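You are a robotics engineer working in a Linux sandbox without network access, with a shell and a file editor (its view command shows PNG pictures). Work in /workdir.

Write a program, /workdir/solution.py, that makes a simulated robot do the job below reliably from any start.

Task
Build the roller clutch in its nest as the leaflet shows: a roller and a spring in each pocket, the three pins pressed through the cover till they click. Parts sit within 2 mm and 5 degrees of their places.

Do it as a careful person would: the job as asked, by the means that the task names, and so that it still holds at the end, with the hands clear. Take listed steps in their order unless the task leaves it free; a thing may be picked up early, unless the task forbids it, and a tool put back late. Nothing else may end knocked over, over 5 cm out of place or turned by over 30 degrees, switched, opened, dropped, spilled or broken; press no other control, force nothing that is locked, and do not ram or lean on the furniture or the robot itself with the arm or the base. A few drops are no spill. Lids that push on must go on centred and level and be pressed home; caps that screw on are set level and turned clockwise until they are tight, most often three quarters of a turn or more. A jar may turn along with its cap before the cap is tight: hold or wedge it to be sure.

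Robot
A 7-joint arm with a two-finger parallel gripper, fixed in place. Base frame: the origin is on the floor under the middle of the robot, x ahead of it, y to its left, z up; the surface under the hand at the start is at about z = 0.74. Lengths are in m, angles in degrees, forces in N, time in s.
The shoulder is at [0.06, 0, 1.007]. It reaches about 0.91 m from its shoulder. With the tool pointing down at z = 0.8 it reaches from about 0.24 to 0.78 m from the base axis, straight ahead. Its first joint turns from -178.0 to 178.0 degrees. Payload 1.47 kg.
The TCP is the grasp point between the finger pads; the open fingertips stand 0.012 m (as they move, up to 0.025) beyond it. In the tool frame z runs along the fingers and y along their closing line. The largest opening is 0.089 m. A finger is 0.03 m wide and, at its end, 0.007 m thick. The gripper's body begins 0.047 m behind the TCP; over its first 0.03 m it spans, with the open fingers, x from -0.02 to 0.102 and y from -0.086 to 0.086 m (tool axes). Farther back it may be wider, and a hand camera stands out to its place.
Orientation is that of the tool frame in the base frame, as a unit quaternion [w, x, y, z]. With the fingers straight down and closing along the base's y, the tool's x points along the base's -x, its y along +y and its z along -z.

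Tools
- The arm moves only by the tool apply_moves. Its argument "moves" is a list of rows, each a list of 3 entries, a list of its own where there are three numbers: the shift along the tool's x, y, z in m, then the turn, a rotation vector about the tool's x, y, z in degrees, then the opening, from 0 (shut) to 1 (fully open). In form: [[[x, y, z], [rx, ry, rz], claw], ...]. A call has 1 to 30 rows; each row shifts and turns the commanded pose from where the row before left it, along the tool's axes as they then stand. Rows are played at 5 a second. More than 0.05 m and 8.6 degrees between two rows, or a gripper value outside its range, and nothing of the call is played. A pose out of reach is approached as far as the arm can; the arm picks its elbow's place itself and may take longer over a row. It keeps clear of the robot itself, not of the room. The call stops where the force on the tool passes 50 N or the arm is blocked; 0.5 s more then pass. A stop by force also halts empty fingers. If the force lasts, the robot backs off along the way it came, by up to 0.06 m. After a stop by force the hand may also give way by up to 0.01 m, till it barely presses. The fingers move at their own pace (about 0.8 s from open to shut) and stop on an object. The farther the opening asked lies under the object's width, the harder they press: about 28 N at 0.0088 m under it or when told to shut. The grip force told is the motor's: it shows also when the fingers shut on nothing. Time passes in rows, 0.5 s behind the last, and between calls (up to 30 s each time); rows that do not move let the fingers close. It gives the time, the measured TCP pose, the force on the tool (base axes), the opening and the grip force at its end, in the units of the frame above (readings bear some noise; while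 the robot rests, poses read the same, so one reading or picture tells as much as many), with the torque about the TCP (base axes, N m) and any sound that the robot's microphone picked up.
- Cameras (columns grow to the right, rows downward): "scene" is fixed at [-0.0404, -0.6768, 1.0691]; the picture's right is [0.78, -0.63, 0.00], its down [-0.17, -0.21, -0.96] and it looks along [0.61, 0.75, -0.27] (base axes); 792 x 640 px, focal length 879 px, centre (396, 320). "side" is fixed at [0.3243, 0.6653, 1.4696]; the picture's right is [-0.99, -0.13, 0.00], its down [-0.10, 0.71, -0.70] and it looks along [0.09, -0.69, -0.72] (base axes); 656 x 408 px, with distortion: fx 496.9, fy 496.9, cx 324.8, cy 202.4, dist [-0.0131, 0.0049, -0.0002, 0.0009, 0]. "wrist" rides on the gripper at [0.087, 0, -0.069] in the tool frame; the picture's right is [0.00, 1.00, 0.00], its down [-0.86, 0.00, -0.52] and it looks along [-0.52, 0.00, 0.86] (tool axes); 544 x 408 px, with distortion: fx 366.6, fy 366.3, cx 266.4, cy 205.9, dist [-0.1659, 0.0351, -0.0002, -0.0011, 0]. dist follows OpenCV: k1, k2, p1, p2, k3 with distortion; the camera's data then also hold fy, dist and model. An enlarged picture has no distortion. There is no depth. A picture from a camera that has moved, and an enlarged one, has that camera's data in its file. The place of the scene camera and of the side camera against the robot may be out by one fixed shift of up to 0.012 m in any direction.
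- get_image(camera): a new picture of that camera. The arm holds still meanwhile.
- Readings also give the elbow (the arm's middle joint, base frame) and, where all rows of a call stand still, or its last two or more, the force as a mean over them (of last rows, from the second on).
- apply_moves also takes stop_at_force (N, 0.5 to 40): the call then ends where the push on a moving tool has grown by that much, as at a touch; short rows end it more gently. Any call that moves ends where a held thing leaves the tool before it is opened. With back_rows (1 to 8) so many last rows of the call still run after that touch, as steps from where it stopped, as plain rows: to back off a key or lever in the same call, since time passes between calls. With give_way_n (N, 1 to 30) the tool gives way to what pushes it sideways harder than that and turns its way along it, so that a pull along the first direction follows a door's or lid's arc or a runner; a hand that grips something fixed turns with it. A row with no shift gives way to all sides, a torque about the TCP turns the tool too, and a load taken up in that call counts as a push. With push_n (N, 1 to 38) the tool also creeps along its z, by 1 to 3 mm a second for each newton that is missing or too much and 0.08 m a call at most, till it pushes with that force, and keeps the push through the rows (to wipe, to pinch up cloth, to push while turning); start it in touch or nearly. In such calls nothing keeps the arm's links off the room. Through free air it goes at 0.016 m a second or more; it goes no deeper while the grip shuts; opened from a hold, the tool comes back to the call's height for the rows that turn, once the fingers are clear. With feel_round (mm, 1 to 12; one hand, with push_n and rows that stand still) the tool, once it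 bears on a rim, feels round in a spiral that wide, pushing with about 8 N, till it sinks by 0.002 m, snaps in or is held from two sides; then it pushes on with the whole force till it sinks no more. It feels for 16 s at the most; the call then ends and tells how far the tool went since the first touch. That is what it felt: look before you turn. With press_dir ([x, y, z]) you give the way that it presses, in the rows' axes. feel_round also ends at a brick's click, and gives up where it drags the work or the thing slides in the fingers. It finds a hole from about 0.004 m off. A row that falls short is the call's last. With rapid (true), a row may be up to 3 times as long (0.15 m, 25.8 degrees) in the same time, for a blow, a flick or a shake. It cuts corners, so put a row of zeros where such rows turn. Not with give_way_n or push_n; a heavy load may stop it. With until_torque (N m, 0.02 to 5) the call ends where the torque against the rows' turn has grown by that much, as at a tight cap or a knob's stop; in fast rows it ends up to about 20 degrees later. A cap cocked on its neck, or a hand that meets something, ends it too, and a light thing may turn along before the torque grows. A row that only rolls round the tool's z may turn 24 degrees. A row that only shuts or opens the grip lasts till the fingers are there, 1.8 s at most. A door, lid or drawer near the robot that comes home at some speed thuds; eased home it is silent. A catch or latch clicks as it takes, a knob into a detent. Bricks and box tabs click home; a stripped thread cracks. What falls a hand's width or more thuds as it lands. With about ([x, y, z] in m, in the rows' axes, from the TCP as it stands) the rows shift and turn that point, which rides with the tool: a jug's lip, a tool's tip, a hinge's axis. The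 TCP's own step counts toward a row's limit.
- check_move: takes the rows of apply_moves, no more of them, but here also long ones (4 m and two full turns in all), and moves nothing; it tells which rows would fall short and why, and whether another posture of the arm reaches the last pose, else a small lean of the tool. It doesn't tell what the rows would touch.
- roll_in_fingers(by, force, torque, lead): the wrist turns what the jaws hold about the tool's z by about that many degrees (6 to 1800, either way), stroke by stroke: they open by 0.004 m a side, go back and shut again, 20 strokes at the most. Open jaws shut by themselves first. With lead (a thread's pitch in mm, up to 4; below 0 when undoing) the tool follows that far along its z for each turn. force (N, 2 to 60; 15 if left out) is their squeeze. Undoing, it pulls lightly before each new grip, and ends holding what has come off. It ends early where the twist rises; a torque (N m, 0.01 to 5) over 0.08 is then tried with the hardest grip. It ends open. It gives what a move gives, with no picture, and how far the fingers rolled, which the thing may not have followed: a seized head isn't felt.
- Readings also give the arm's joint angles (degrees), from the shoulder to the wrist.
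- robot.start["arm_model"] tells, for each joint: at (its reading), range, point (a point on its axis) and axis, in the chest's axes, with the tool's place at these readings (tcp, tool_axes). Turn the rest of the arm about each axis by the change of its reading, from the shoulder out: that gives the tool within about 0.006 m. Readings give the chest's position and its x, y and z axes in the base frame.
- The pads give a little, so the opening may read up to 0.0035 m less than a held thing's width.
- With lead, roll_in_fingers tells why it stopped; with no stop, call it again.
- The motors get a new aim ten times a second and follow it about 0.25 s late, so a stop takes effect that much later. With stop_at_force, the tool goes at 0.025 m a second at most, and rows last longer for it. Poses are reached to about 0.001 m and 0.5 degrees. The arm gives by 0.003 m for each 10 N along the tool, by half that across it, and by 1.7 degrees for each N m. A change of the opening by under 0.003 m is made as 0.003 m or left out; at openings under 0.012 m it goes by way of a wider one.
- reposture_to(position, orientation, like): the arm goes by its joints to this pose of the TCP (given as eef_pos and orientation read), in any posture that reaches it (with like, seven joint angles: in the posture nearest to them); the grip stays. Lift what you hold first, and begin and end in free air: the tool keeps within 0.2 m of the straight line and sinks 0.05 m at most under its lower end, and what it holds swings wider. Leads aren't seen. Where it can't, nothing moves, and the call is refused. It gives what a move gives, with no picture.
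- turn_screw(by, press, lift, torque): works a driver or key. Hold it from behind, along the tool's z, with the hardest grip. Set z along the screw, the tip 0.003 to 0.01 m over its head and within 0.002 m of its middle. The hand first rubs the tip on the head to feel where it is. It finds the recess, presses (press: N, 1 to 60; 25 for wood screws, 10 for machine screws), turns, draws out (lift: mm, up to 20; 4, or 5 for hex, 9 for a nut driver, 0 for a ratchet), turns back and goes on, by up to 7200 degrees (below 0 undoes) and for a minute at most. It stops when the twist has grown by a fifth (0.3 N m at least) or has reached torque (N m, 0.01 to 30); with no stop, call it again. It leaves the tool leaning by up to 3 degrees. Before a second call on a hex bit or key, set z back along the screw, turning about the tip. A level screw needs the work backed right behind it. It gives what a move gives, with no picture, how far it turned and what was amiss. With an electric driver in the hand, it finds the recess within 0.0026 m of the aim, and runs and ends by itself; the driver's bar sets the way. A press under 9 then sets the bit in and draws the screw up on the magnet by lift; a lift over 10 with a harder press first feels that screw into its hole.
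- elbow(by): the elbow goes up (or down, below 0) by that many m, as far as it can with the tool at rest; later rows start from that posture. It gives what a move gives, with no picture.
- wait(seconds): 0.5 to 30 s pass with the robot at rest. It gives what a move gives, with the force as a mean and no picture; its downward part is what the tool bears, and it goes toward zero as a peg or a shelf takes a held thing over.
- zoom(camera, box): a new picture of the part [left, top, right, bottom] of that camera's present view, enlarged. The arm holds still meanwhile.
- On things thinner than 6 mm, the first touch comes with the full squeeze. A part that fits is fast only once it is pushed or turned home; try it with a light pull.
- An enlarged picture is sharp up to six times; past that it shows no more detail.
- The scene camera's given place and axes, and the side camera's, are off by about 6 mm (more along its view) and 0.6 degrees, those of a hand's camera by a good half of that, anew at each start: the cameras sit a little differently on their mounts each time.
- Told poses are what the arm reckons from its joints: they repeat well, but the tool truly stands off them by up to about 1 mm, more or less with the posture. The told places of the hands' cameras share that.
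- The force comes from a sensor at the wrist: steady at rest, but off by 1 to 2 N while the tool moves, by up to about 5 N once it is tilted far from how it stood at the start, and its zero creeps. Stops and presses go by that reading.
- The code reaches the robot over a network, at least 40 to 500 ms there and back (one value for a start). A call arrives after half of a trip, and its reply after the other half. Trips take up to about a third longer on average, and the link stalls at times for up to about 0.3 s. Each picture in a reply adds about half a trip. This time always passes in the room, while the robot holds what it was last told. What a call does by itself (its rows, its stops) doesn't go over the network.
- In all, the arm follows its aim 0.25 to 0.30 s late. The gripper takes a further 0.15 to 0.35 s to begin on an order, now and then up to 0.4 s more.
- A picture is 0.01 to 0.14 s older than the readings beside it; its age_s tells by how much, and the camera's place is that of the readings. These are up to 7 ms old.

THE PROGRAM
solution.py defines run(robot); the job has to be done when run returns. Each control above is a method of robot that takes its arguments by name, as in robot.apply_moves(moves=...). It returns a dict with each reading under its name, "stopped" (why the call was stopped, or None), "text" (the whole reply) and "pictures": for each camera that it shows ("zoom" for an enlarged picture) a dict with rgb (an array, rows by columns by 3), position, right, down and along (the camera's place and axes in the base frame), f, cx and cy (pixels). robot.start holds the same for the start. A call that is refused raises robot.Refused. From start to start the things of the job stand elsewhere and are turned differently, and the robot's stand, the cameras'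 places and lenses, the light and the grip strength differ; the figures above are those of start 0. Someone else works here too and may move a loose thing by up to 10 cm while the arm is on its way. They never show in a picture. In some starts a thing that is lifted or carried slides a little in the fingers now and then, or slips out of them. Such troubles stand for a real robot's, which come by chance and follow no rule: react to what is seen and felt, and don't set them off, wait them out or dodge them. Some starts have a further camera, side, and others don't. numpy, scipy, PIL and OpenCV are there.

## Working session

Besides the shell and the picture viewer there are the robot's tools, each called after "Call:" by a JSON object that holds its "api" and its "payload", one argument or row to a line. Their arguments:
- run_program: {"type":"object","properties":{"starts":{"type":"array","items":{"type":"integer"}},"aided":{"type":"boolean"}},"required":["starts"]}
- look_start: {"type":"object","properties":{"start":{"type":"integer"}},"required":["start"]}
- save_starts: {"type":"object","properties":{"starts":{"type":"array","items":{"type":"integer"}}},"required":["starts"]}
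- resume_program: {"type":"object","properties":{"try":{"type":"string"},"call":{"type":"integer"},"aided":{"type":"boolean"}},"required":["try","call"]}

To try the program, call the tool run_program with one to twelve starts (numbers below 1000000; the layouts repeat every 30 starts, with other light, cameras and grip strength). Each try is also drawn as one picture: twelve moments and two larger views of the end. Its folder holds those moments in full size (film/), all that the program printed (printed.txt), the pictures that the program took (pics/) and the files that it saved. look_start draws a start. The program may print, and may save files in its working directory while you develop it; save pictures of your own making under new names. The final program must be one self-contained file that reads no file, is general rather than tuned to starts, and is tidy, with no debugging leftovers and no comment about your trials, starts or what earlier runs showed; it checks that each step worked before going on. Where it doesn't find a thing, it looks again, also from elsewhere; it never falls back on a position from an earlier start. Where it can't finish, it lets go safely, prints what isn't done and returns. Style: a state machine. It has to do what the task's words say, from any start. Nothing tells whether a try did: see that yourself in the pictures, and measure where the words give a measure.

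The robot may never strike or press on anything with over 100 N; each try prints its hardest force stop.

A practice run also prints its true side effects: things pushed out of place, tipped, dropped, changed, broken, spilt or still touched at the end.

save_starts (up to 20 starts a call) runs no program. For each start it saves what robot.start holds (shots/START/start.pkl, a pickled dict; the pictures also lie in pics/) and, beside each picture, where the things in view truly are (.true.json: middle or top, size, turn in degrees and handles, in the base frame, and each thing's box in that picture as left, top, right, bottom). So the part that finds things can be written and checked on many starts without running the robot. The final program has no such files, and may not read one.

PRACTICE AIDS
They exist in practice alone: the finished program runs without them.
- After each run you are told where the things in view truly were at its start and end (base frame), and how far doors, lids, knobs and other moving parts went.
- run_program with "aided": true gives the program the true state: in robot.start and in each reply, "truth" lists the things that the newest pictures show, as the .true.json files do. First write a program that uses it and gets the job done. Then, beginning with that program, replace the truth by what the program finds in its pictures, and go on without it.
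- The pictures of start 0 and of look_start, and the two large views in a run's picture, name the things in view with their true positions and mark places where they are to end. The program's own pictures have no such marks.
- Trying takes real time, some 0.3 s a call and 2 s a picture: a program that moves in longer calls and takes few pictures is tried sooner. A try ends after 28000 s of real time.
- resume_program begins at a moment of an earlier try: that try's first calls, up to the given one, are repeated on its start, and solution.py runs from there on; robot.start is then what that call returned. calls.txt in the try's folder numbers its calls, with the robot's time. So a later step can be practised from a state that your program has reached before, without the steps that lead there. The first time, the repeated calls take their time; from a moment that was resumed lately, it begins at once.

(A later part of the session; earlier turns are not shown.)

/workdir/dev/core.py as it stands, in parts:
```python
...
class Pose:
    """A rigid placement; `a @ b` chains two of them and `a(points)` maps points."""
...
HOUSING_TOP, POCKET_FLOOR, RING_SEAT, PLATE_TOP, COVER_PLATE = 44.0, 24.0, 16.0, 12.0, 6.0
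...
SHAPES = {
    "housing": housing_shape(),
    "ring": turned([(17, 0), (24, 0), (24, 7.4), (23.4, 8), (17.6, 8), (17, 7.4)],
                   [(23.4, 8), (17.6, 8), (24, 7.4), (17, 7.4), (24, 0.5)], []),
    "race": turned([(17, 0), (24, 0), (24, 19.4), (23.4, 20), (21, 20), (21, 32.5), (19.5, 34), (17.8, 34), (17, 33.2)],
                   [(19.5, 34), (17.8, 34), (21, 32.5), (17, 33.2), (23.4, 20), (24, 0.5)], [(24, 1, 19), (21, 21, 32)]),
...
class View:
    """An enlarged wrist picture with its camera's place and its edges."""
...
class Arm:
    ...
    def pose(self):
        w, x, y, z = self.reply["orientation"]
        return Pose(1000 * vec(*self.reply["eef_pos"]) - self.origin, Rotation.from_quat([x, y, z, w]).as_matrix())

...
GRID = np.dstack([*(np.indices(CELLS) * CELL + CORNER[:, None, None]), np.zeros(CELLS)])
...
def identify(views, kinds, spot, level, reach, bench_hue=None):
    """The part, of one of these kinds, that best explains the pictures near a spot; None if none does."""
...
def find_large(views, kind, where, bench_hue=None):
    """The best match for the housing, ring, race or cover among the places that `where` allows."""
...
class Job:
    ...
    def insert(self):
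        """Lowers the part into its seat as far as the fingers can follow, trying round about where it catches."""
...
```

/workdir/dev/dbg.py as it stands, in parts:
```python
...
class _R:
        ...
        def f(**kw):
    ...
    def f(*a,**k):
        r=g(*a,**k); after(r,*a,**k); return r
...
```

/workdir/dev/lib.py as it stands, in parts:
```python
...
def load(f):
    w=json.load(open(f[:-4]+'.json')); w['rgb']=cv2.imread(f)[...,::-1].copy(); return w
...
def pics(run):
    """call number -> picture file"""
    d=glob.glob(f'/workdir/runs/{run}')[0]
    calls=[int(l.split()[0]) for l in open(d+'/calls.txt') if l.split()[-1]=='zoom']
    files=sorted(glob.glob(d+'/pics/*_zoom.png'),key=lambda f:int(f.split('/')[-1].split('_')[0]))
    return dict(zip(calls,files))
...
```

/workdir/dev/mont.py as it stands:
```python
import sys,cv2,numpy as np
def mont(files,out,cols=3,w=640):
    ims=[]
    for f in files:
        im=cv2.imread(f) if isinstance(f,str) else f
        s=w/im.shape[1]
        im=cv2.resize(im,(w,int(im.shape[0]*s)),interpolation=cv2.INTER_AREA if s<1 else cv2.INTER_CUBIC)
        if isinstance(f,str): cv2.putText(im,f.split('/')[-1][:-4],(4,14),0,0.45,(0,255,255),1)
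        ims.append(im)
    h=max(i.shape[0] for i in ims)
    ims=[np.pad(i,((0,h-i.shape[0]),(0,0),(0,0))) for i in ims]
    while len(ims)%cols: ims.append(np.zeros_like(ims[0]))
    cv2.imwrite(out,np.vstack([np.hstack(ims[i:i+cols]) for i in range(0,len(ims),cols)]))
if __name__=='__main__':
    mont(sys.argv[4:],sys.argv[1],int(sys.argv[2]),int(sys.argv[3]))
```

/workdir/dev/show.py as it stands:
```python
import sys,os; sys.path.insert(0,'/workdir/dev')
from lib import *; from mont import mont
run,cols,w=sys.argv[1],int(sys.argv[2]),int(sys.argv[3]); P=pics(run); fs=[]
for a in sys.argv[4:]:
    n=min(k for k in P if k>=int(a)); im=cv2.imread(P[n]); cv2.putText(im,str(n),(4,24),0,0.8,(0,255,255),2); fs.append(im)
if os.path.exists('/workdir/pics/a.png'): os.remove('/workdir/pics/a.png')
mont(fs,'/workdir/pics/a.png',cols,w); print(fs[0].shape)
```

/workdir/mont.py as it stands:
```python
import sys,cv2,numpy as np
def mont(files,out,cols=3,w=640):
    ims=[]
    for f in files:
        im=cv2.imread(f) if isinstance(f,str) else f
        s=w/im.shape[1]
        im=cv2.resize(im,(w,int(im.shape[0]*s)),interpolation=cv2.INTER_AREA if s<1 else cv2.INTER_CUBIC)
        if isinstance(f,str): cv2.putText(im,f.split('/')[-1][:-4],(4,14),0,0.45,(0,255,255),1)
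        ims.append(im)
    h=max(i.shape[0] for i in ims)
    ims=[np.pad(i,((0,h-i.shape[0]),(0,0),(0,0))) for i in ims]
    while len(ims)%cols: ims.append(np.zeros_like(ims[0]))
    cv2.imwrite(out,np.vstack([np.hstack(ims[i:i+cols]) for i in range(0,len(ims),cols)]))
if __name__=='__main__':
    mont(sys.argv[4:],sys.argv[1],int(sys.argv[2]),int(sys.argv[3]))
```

View /workdir/pics/b.png

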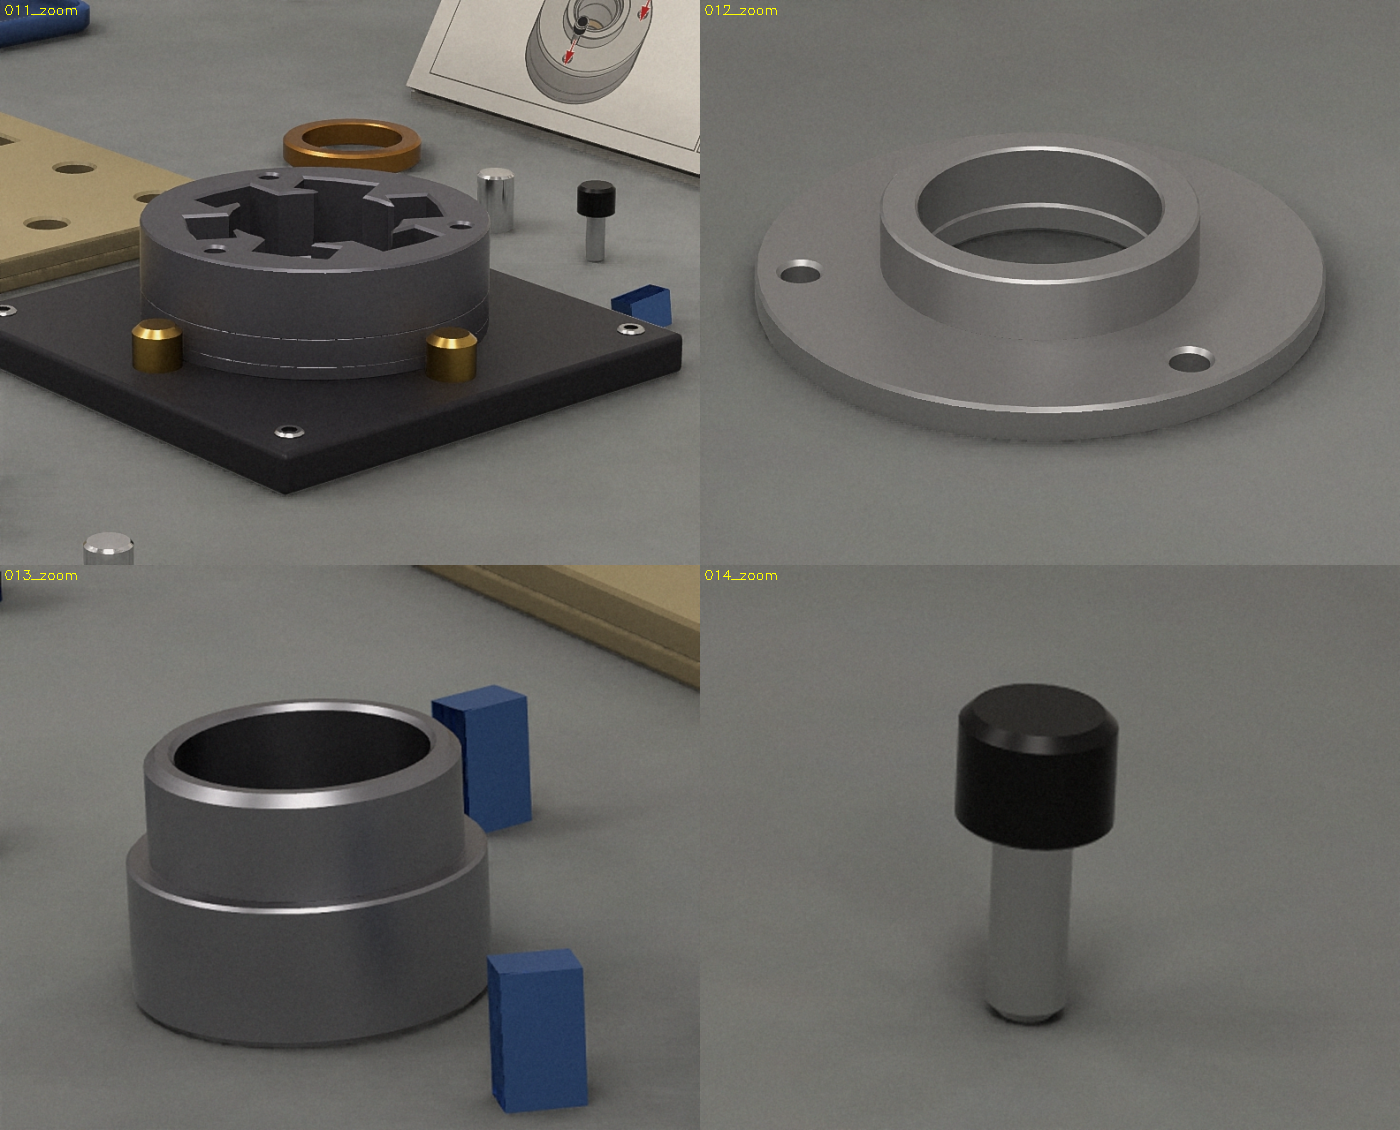

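```bash
cd /workdir && python3 - <<'E'
import sys; sys.path.insert(0,'dev')
from lib import *; from mont import mont
fs=[]
for r in ['016_start9','016_start18','016_start16','016_start17']:
    P=pics(r); n=min(k for k in P if k>=6); im=cv2.imread(P[n]); cv2.putText(im,r,(4,24),0,0.8,(0,255,255),2); fs.append(im)
mont(fs,'pics/b.png',2,600)
E
```

```text
(no output)
```

View /workdir/pics/b.png

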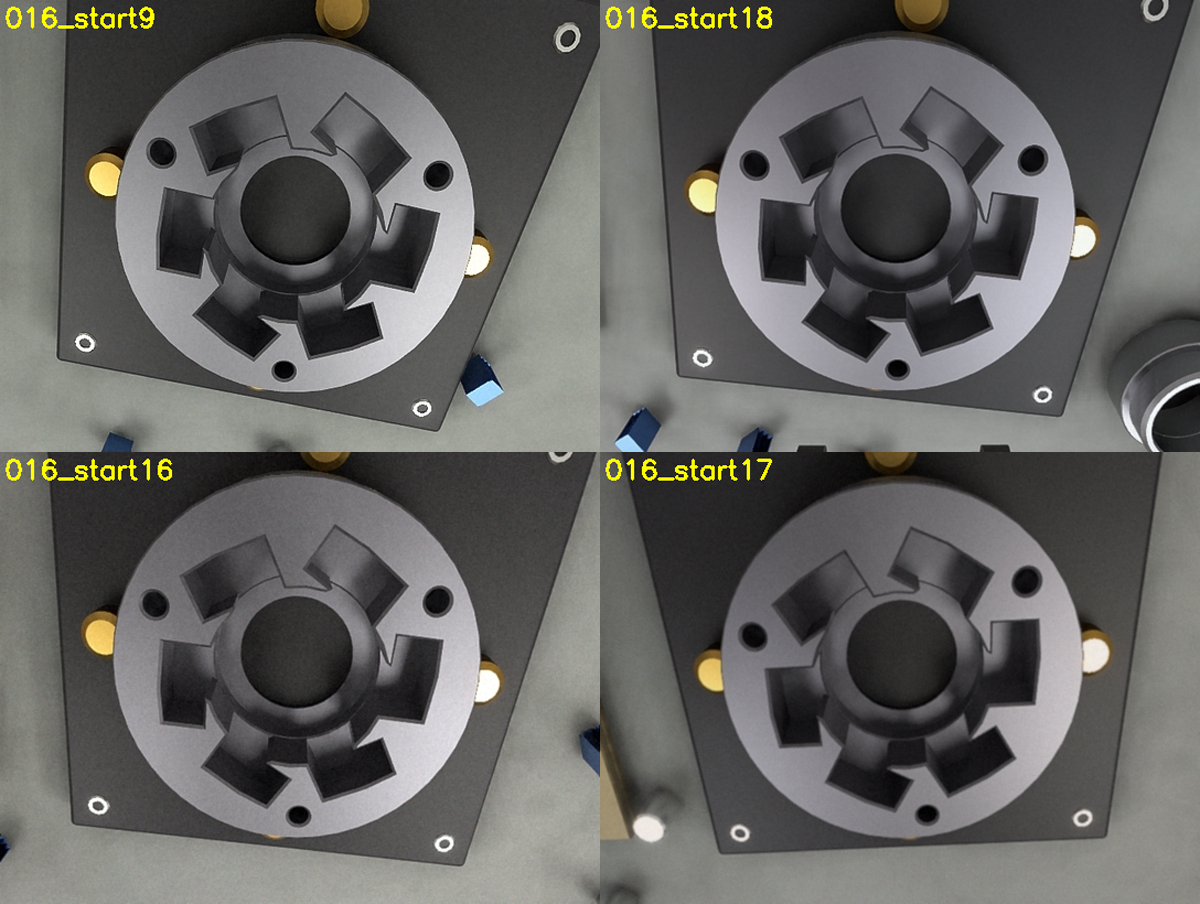

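```bash
cd /workdir && cat > dev/e9.py <<'E'
import sys,time; sys.path.insert(0,'/workdir/dev')
import core; from core import *; from lib import *
for run in sys.argv[1:]:
    fs=sorted(glob.glob(f'/workdir/runs/{run}/pics/*_zoom.png'))
    if not fs: continue
    V=[View(load(f),Pose()) for f in fs[:4]]
    t=time.time(); f=find_large(V[:3],'housing',GRID[...,0]<690)
    s=SHAPES['housing']; v=V[3]
    g=identify([v],['housing'],f.pose.p,PLATE_TOP,9)
    print(run,f.pose.p,round(f.pose.yaw,1),round(f.score,2),'| close',g.pose.p,round(g.pose.yaw,1),round(g.score,2),round(time.time()-t,1))
E
python3 dev/e9.py $(ls runs | grep -E "^01[46]")
```

```text
014_start11 [568.91 219.92  -2.44] 91.3 0.43 | close [568.98 220.19  -2.67] 89.9 0.65 0.2
014_start12 [568.59 222.08   4.39] 91.2 0.43 | close [567.29 221.75   5.2 ] 89.6 0.62 0.2
014_start2 [569.16 171.68   4.03] 88.6 0.54 | close [568.6  173.04   0.87] 90.0 0.8 0.2
014_start3 [568.76 118.68  -0.53] 90.4 0.62 | close [568.7  118.21  -1.27] 90.2 0.82 0.2
014_start5 [570.78 171.43   1.82] 89.4 0.44 | close [572.28 170.18   5.07] 29.9 0.62 0.3
014_start6 [562.38 118.17  -0.21] 88.6 0.52 | close [562.78 117.42  -1.25] 89.9 0.69 0.2
014_start8 [571.08 -30.45  -3.5 ] 90.0 0.62 | close [569.6  -30.75  -3.97] 89.8 0.63 0.2
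014_start9 [616.27 120.19  -1.65] 89.3 0.55 | close [615.47 120.03   0.24] 89.6 0.84 0.2
016_start1 [571.17 117.5    0.19] 89.3 0.5 | close [571.97 118.72  -0.53] 90.0 0.82 0.2
016_start11 [568.91 219.92  -2.44] 91.3 0.43 | close [568.96 220.24  -2.61] 89.9 0.66 0.2
016_start12 [567.87 225.76  -0.25] 90.9 0.48 | close [567.26 221.36   3.06] 90.9 0.44 0.2
016_start14 [568.82 165.71   1.82] 91.3 0.42 | close [571.39 166.94   4.45] 90.1 0.85 0.3
016_start15 [566.42  71.97  -1.55] 89.9 0.55 | close [565.81  71.88  -1.79] 89.7 0.68 0.2
016_start16 [568.08  68.31   2.75] 90.7 0.48 | close [570.61  68.39   5.45] 90.1 0.57 0.2
016_start17 [564.5  -29.51   3.32] 89.5 0.68 | close [565.31 -29.82   4.73] 89.6 0.79 0.2
016_start18 [566.62  67.18  -3.89] 90.3 0.69 | close [566.62  67.76  -2.28] 90.5 0.87 0.2
016_start19 [668.06  19.81   1.04] 90.1 0.72 | close [668.66  19.33   1.62] 90.0 0.81 0.2
016_start6 [562.38 118.17  -0.21] 88.6 0.52 | close [562.8  117.41  -1.24] 89.9 0.69 0.2
016_start8 [571.08 -30.46  -3.51] 90.0 0.62 | close [569.57 -30.66  -3.98] 89.9 0.63 0.2
016_start9 [616.27 120.19  -1.65] 89.3 0.55 | close [615.43 120.13   0.29] 89.6 0.84 0.2
```

```bash
cd /workdir && grep -v "^   #" runs/016_start1/log.txt | sed -n '/roller6/,$p' | grep -E "grasp|inspect|!!|held" | head -24 | cut -c1-170; echo; grep -v "^   #" runs/016_start18/log.txt | sed -n '/carry #33/,$p' | grep -E "grasp|inspect|!!|held" | sed -n 7,20p | cut -c1-170; grep -B4 -A1 "!! approach" runs/016_start1/log.txt | cut -c1-200 | head -8;  grep -B6 "!! pick" runs/016_start1/log.txt | cut -c1-200 | head -8
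```

```text
  inspect roller [698.8 258.9   6.5] y-52 t91 s0.65 foot 0.4 moved [-0.1  0.8  0.4] true[700. 258.   6.] y41.0 t90
  grasp shift [706.3  265.53  28.18] tw19 pitch0 c3.76 o29
  held exp[-9.76  9.5  22.35] dfoot[ 0.52 -0.22  0.76] dmid[ 0.39 -0.22  0.76] rot[-0.01 -0.01 -0.79] s0.54 true[ 1.3  0.1 -0.1] t90
  inspect roller [567.5 -20.4   6.3] y174 t90 s0.74 foot 0.3 moved [-0.1 -0.3 -0.2] true[568. -21.   6.] y-92.0 t90
  grasp erect [546.61 -19.53  26.27] tw-0 pitch63.0 c1.62 o22
!! pick Mishap('the fingers met something on their way down to the roller')
  inspect roller [476.  223.3   9.8] y-0 t0 s0.70 foot 0.3 moved [-0.3  1.6  0.2] true[477. 222.   9.] y-18.0 t0
  grasp fit [482.48 227.05  38.72] tw2 pitch0.0 c0.01 o22
!! carry Mishap('the part slipped out of the fingers')
  inspect roller [567.1 -20.1   6.1] y177 t90 s0.71 foot 0.1 moved [ 0.3  1.2 -0.3] true[568. -21.   6.] y-92.0 t90
  grasp shift [567.14 -20.07  28.08] tw0 pitch0 c3.58 o22
  held exp[-9.5   0.05 22.25] dfoot[ 0.69 -0.35 -0.61] dmid[ 0.69 -0.32 -0.66] rot[0.   0.29 0.16] s0.67 true[ 0.5  1.2 -0.4] t90
  inspect roller [568.  -19.4   6.2] y164 t90 s0.69 foot 0.1 moved [ 0.   0.6 -0.1] true[569. -21.   6.] y-92.0 t90
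  grasp shift [568.03 -19.39  28.04] tw-0 pitch0 c3.58 o22
  held exp[-9.71  0.02 21.89] dfoot[ 0.55 -0.3  -0.64] dmid[ 0.55 -0.32 -0.64] rot[ 0.    0.01 -0.08] s0.69 true[ 1.2  0.5 -0.4] t90
  inspect roller [568.2 -19.4   6.1] y176 t91 s0.73 foot -0.0 moved [-0.2  0.8  0.1] true[569. -20.   6.] y-92.0 t90
  grasp shift [568.16 -19.44  28.1 ] tw0 pitch0 c3.58 o22
  held exp[-9.11 -0.02 21.76] dfoot[ 0.68 -0.25 -0.71] dmid[ 0.69 -0.31 -0.78] rot[ 0.    0.45 -0.33] s0.68 true[ 0.9  1.2 -0.1] t90
  inspect roller [567.9 -19.9   6.2] y161 t90 s0.72 foot 0.2 moved [-0.2  0.2  0.4] true[569. -21.   6.] y-93.0 t90
  grasp shift [567.86 -19.93  28.03] tw-0 pitch0 c3.58 o22
  held exp[-8.91  0.01 22.5 ] dfoot[ 0.86 -0.28 -0.7 ] dmid[ 0.86 -0.31 -0.72] rot[ 0.    0.09 -0.16] s0.65 true[ 1.1  0.4 -1. ] t90
  inspect roller [568.3 -20.1   6. ] y177 t90 s0.73 foot -0.0 moved [0.3 0.3 0.2] true[569. -21.   6.] y-92.0 t90
  grasp shift [568.33 -20.09  28.08] tw0 pitch0 c3.58 o22
  held exp[-9.41  0.01 22.1 ] dfoot[ 0.61 -0.29 -0.75] dmid[ 0.61 -0.32 -0.8 ] rot[ 0.    0.29 -0.15] s0.68 true[ 1.2  1.1 -0.4] t90

  inspect cover [812.2 -83.4  19.5] y41 t0 s0.11 foot 11.0 moved [-5.8  4.6 19.5] 
  inspect spring [539.3 128.1  17.3] y160 t93 s0.65 foot 12.3 moved [-0.7  0.3 -0.7] true[539. 129.  16.] y158.0 t90
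  grasp shift [527.11 132.58  40.54] tw-36 pitch0 c4.22 o29
  held exp[12.76  9.49 23.34] dfoot[ 0.41  0.53 -0.8 ] dmid[ 0.38  0.53 -0.84] rot[  0.2  -32.51   1.26] s0.74 true[ 0.3  0.5 -0.9] t90
  inspect spring [440.2 236.3   5.7] y-60 t90 s0.82 foot 1.0 moved [-0.1 -0.1  1. ] true[440. 237.   4.] y-61.0 t90
  grasp shift [440.16 236.35  28.16] tw-2 pitch0 c3.96 o21
  held exp[ 9.49  0.   23.31] dfoot[0.25 0.08 0.05] dmid[0.26 0.48 0.14] rot[ 0.16  0.54 -2.38] s0.68 true[ 0.4  0.1 -0.1] t90
  inspect spring [440.9 235.3   5.1] y-57 t90 s0.77 foot 0.5 moved [ 0.1 -0.6  0.3] true[441. 236.   4.] y-58.0 t90
  grasp shift [440.88 235.29  28.12] tw1 pitch0 c3.96 o21
  held exp[ 9.17 -0.05 23.41] dfoot[ 0.34  0.2  -0.37] dmid[ 0.35  0.52 -0.28] rot[ 0.21  0.58 -1.89] s0.64 true[-0.1 -0.5 -0.7] t90
  inspect spring [440.8 235.8   5.2] y-58 t90 s0.84 foot 0.5 moved [ 0.6 -0.4  0.7] true[440. 236.   4.] y-58.0 t90
  grasp shift [440.83 235.85  28.16] tw1 pitch0 c3.96 o21
  held exp[ 9.17  0.   23.41] dfoot[ 0.16  0.18 -0.41] dmid[ 0.17  0.6  -0.3 ] rot[ 0.15  0.68 -2.5 ] s0.69 true[-0.1  0.5 -0.5] t90
  inspect spring [440.5 235.4   5.5] y-58 t90 s0.71 foot 0.9 moved [ 0.1 -0.3  0.9] true[440. 236.   4.] y-58.0 t90
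  parts cover [399.7 107.    8.7] y10 t0 s0.57 | race [457.8  -7.5  17.7] y-0 t0 s0.56 | ring [682.8 294.1   4.8] y-0 t0 s0.65 | spring [649.1 169.9   9.2] y171 t0 s0.72 | spring [456.3 405.    9.3] y
approach #74 ring0
   #75 t103.6 apply_moves n13 {'rapid': True} p[721.1 195.8 226.6] e[ 11.  -69.5 132.5] w25.7 F[0.1, -0.3, -0.4] J[11, 61, 15, 23, -10, 96, -98] 
  NOTE 75 {'out of reach, approached as far as the arm can': 'row 7 (row 7: the arm is stretched; short by 0.012 m and 4.0 degrees)'}
!! approach Mishap('the arm fell short')
recover #75 ring0
  inspect roller [567.5 -20.4   6.3] y174 t90 s0.74 foot 0.3 moved [-0.1 -0.3 -0.2] true[568. -21.   6.] y-92.0 t90
  grasp erect [546.61 -19.53  26.27] tw-0 pitch63.0 c1.62 o22
pick #260 roller6
   #261 t457.5 apply_moves n8 {'rapid': True} p[546.4 -20.5  41.3] e[-0.2 -1.  -0.1] w22.1 F[0.1, -0.4, -0.1] J[-99, 88, 66, 148, -175, 51, 86] 
   #262 t460.6 apply_moves n9 {'stop_at_force': 4} p[547.3 -19.9  33.9] e[ 0.7 -0.4  7.6] w22.1 F[0.2, 0.0, 0.0] J[-98, 88, 65, 147, -175, 51, 86] 
  NOTE 262 {'out of reach, approached as far as the arm can': 'row 7 (row 7: joint 5 at its end (1 is at the shoulder); short by 0.003 m and 1.0 degrees)'}
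!! pick Mishap('the fingers met something on their way down to the roller')
```

```bash
cd /workdir && python3 dev/e7.py 016_start14 016_start18 016_start1 016_start9 2>&1 | cut -c1-330
```

```text
016_start14 11+17s true: co47 ra48 ri53 ro58 sp53 sp50 sp49 sp43 pi42 ro42 sp40 sp38 ro38 ro37 ro36 ro30 
   other: pi(781,-216,12)t0:62 pi(707,-86,14)t0:43 ro(482,545,6)t88:33
   missed
016_start18 15+17s true: co47 ra47 ri50 ro56 sp55 sp54 sp50 sp50 pi47 sp46 sp43 ro42 ro42 ro41 ro40 ro39 
   other: pi(426,-221,14)t0:53 pi(670,-11,13)t0:37
   missed
016_start1 9+18s true: co57 ra56 ri65 sp72 sp72 sp71 sp71 sp69 pi64 ro60 ro56 ro56 ro52 sp51 ro45 ro44 
   other: pi(623,-271,12)t0:68 pi(396,-7,14)t0:65 ro(643,514,6)t83:31 ro(643,546,7)t83:29
   missed
016_start9 8+18s true: co61 ra72 ri65 sp75 sp74 sp73 pi73 sp72 sp70 sp69 ro60 ro58 ro57 ro57 ro51 ro48 
   other: pi(659,-281,15)t0:76 pi(762,191,15)t0:67 ro(885,-99,10)t55:28
   missed
```

View /workdir/pics/m_14.png

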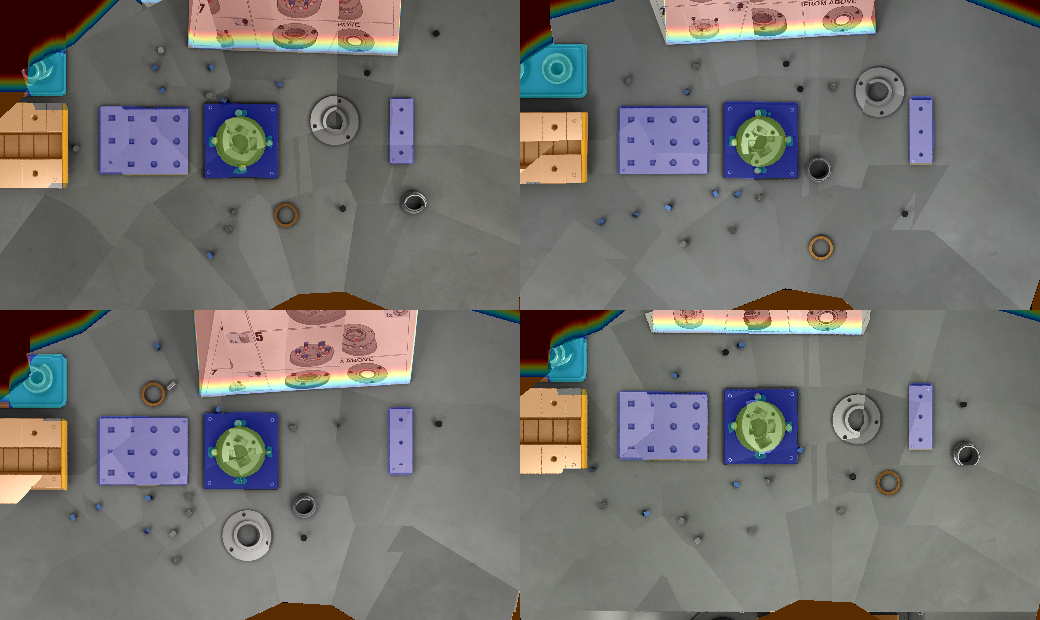

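```bash
cd /workdir && grep -n -A22 "approach #208" runs/016_start14/log.txt | grep -E "inspect|#2" | cut -c1-150 | head; grep -E "inspect.*(47|48)[0-9]\.[0-9] +5[2-4]" runs/016_start14/log.txt | cut -c1-160; python3 - <<'E'
import sys; sys.path.insert(0,'dev')
from lib import *; from mont import mont
import glob
fs=[cv2.imread(f) for f in sorted(glob.glob('runs/016_start14/o021[2]_part*.jpg')+glob.glob('runs/016_start14/o0269_part*.jpg')+glob.glob('runs/016_start14/o0333_part*.jpg'))][:6]
mont(fs,'pics/b.png',3,480)
E
```

```text
  inspect roller [474.6 538.    9.4] y-0 t0 s0.10 foot -0.1 moved [-7.6 -7.2  3.3] true[482. 529.   9.] y170.0 t0
  inspect roller [481.5 529.6   9.4] y-0 t0 s0.19 foot -0.1 moved [-0.4  1.4 -0.5] true[482. 529.   9.] y170.0 t0
  inspect roller [481.8 529.5   9.9] y-0 t0 s0.39 foot 0.4 moved [-0.2  0.4  0.4] true[482. 529.   9.] y170.0 t0Traceback (most recent call last):
  File "<stdin>", line 5, in <module>
  File "/workdir/dev/mont.py", line 10, in mont
    h=max(i.shape[0] for i in ims)
ValueError: max() iterable argument is empty
```

View /workdir/pics/b.png

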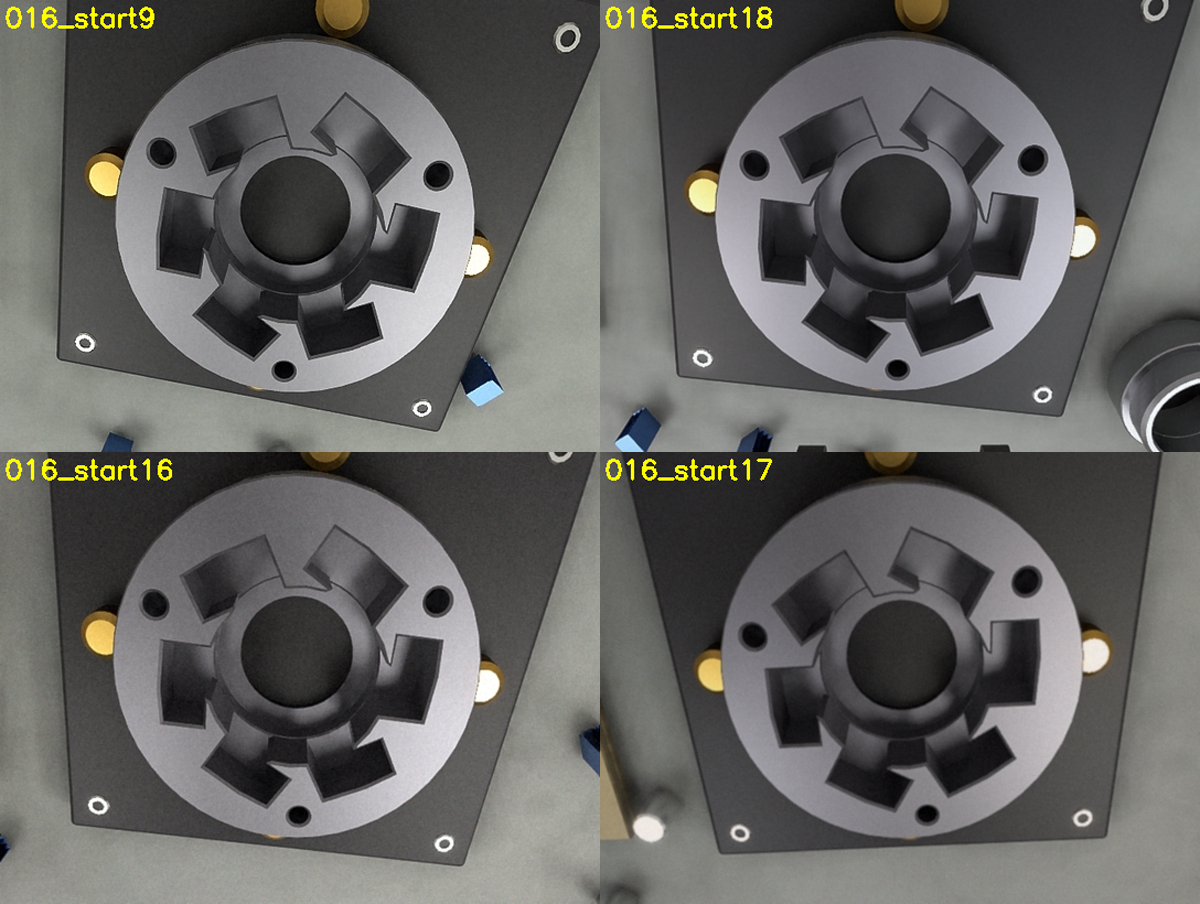

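```bash
cd /workdir && grep -B8 -E "inspect.*true\[482" runs/016_start14/log.txt | grep -E "approach|inspect|apply" | cut -c1-130; ls runs/016_start14/o02[1-7]*
```

```text
   #210 t337.7 apply_moves n6 {'rapid': True} p[515.7 199.6 110.4] e[ 0.5 -0.2  0.2] w25.7 F[0.1, 0.1, 0.4] J[18, 9, 9, 129, -31, 
approach #212 roller7
   #213 t341.7 apply_moves n9 {'rapid': True} p[426.9 473.4  40.6] e[0.6 0.3 0.8] w25.7 F[-0.1, 0.1, 0.4] J[33, 32, 12, 117, -62, 
   #215 t344.5 apply_moves n7 {'rapid': True} p[455.1 509.5  97.8] e[0.8 0.2 0.8] w25.7 F[-0.1, 0.2, 0.2] J[23, 32, 28, 110, -48, 
  inspect roller [474.6 538.    9.4] y-0 t0 s0.10 foot -0.1 moved [-7.6 -7.2  3.3] true[482. 529.   9.] y170.0 t0
  inspect roller [ 533.1 -134.4    5.7] y-1 t87 s0.27 foot -0.7 moved [-0.4  0.7 -1.3] 
approach #417 roller7
   #418 t680.9 apply_moves n15 {'rapid': True} p[419.1 445.8  39.3] e[ 0.4  0.1 -0.5] w25.7 F[0.2, 0.8, -0.1] J[54, 29, 3, 115, -6
   #420 t683.5 apply_moves n7 {'rapid': True} p[463.4 445.5  41.8] e[-0.2 -0.3 -0.8] w25.7 F[0.3, 0.4, 0.1] J[51, 32, 2, 110, -66,
  inspect roller [512.5 446.6   5.7] y0 t86 s0.33 foot -0.8 moved [ 0.9  0.8 -3.8] 
approach #421 roller7
   #422 t689.2 apply_moves n8 {'rapid': True} p[414.1 528.2  74. ] e[ 0.4  0.  -0.2] w25.7 F[0.4, 0.6, -0.2] J[37, 44, 25, 82, -20
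   #424 t691.9 apply_moves n7 {'rapid': True} p[458.7 528.8  95.3] e[ 0.3  0.6 -0.1] w25.7 F[0.3, 0.4, -0.2] J[37, 48, 24, 71, -20
  inspect roller [481.5 529.6   9.4] y-0 t0 s0.19 foot -0.1 moved [-0.4  1.4 -0.5] true[482. 529.   9.] y170.0 t0
  inspect roller [ 533.1 -134.7    7.6] y-1 t89 s0.24 foot 1.4 moved [-0.8 -0.   0.3] 
approach #599 roller7
   #600 t965.7 apply_moves n9 {'rapid': True} p[430.4 227.5  81.8] e[-1.9 -0.  -0. ] w25.7 F[0.4, 0.2, 0.0] J[71, 8, -39, 135, 8, 
   #602 t968.0 apply_moves n5 {'rapid': True} p[476.1 234.8  67. ] e[-0.2 -0.1 -0.3] w25.7 F[0.6, 0.3, 0.0] J[67, 19, -38, 125, 18
  inspect roller [501.6 236.4  15.9] y-86 t93 s0.28 foot 9.4 moved [ 2.1 -2.3 -1.5] 
approach #603 roller7
   #604 t973.7 apply_moves n10 {'rapid': True} p[398.3 506.   46.8] e[-1.3 -0.9  0.1] w25.7 F[0.4, 0.0, -0.4] J[91, 38, -34, 109, 
   #606 t976.4 apply_moves n7 {'rapid': True} p[444.8 519.5  90.1] e[-0.1  0.5  0.5] w25.7 F[0.5, 0.1, 0.0] J[86, 39, -34, 99, 12,
  inspect roller [481.  530.    9.8] y0 t0 s0.46 foot 0.3 moved [-1.7  0.8  0.3] true[482. 529.   9.] y170.0 t0
  inspect roller [631.  237.    9.5] y-0 t0 s0.11 foot -0.0 moved [-4.8  2.4 -1.4] 
approach #884 roller7
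   #885 t1418.6 apply_moves n10 {'rapid': True} p[447.5 381.6  38.8] e[ 0.7 -0.2 -1. ] w25.7 F[0.4, 0.4, -0.5] J[47, 24, -9, 134, 
   #887 t1421.3 apply_moves n7 {'rapid': True} p[479.  413.7  52. ] e[-0.4 -0.3  0.1] w25.7 F[0.1, 0.5, -0.6] J[37, 27, 1, 124, -3
  inspect None foot  moved  
approach #888 roller7
   #889 t1426.3 apply_moves n7 {'rapid': True} p[426.4 457.6  39.7] e[ 0.8 -0.1 -0. ] w25.7 F[0.6, 0.0, -0.7] J[46, 29, 0, 124, -4
   #891 t1429.0 apply_moves n7 {'rapid': True} p[454.2 494.3  88.2] e[-0.   0.7 -0.3] w25.7 F[0.1, 0.0, -0.3] J[34, 29, 14, 115, -
  inspect roller [482.  529.1  11.3] y0 t0 s0.60 foot 1.8 moved [-0.5  0.1  1.2] true[482. 529.   9.] y170.0 t0
   #893 t1434.5 apply_moves n9 {'rapid': True} p[406.2 508.9  60.8] e[-0.1  0.1 -0.3] w25.7 F[0.3, 0.0, -0.1] J[47, 35, 11, 99, -2
   #895 t1437.2 apply_moves n7 {'rapid': True} p[451.2 520.5  93. ] e[ 0.  -0.4 -0.4] w25.7 F[0.5, 0.2, -0.5] J[45, 38, 11, 88, -1
  inspect roller [481.8 529.5   9.9] y-0 t0 s0.39 foot 0.4 moved [-0.2  0.4  0.4] true[482. 529.   9.] y170.0 t0
runs/016_start14/o0216_part0.jpg
runs/016_start14/o0216_part1.jpg
runs/016_start14/o0263_part0.jpg
runs/016_start14/o0263_part1.jpg
runs/016_start14/o0263_part2.jpg
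runs/016_start14/o0273_part0.jpg
runs/016_start14/o0273_part1.jpg
runs/016_start14/o0277_part0.jpg
runs/016_start14/o0277_part1.jpg
```

```bash
cd /workdir && python3 dev/show.py 016_start14 4 400 214 216 423 425 605 607 894 896
```

```text
(410, 544, 3)
```

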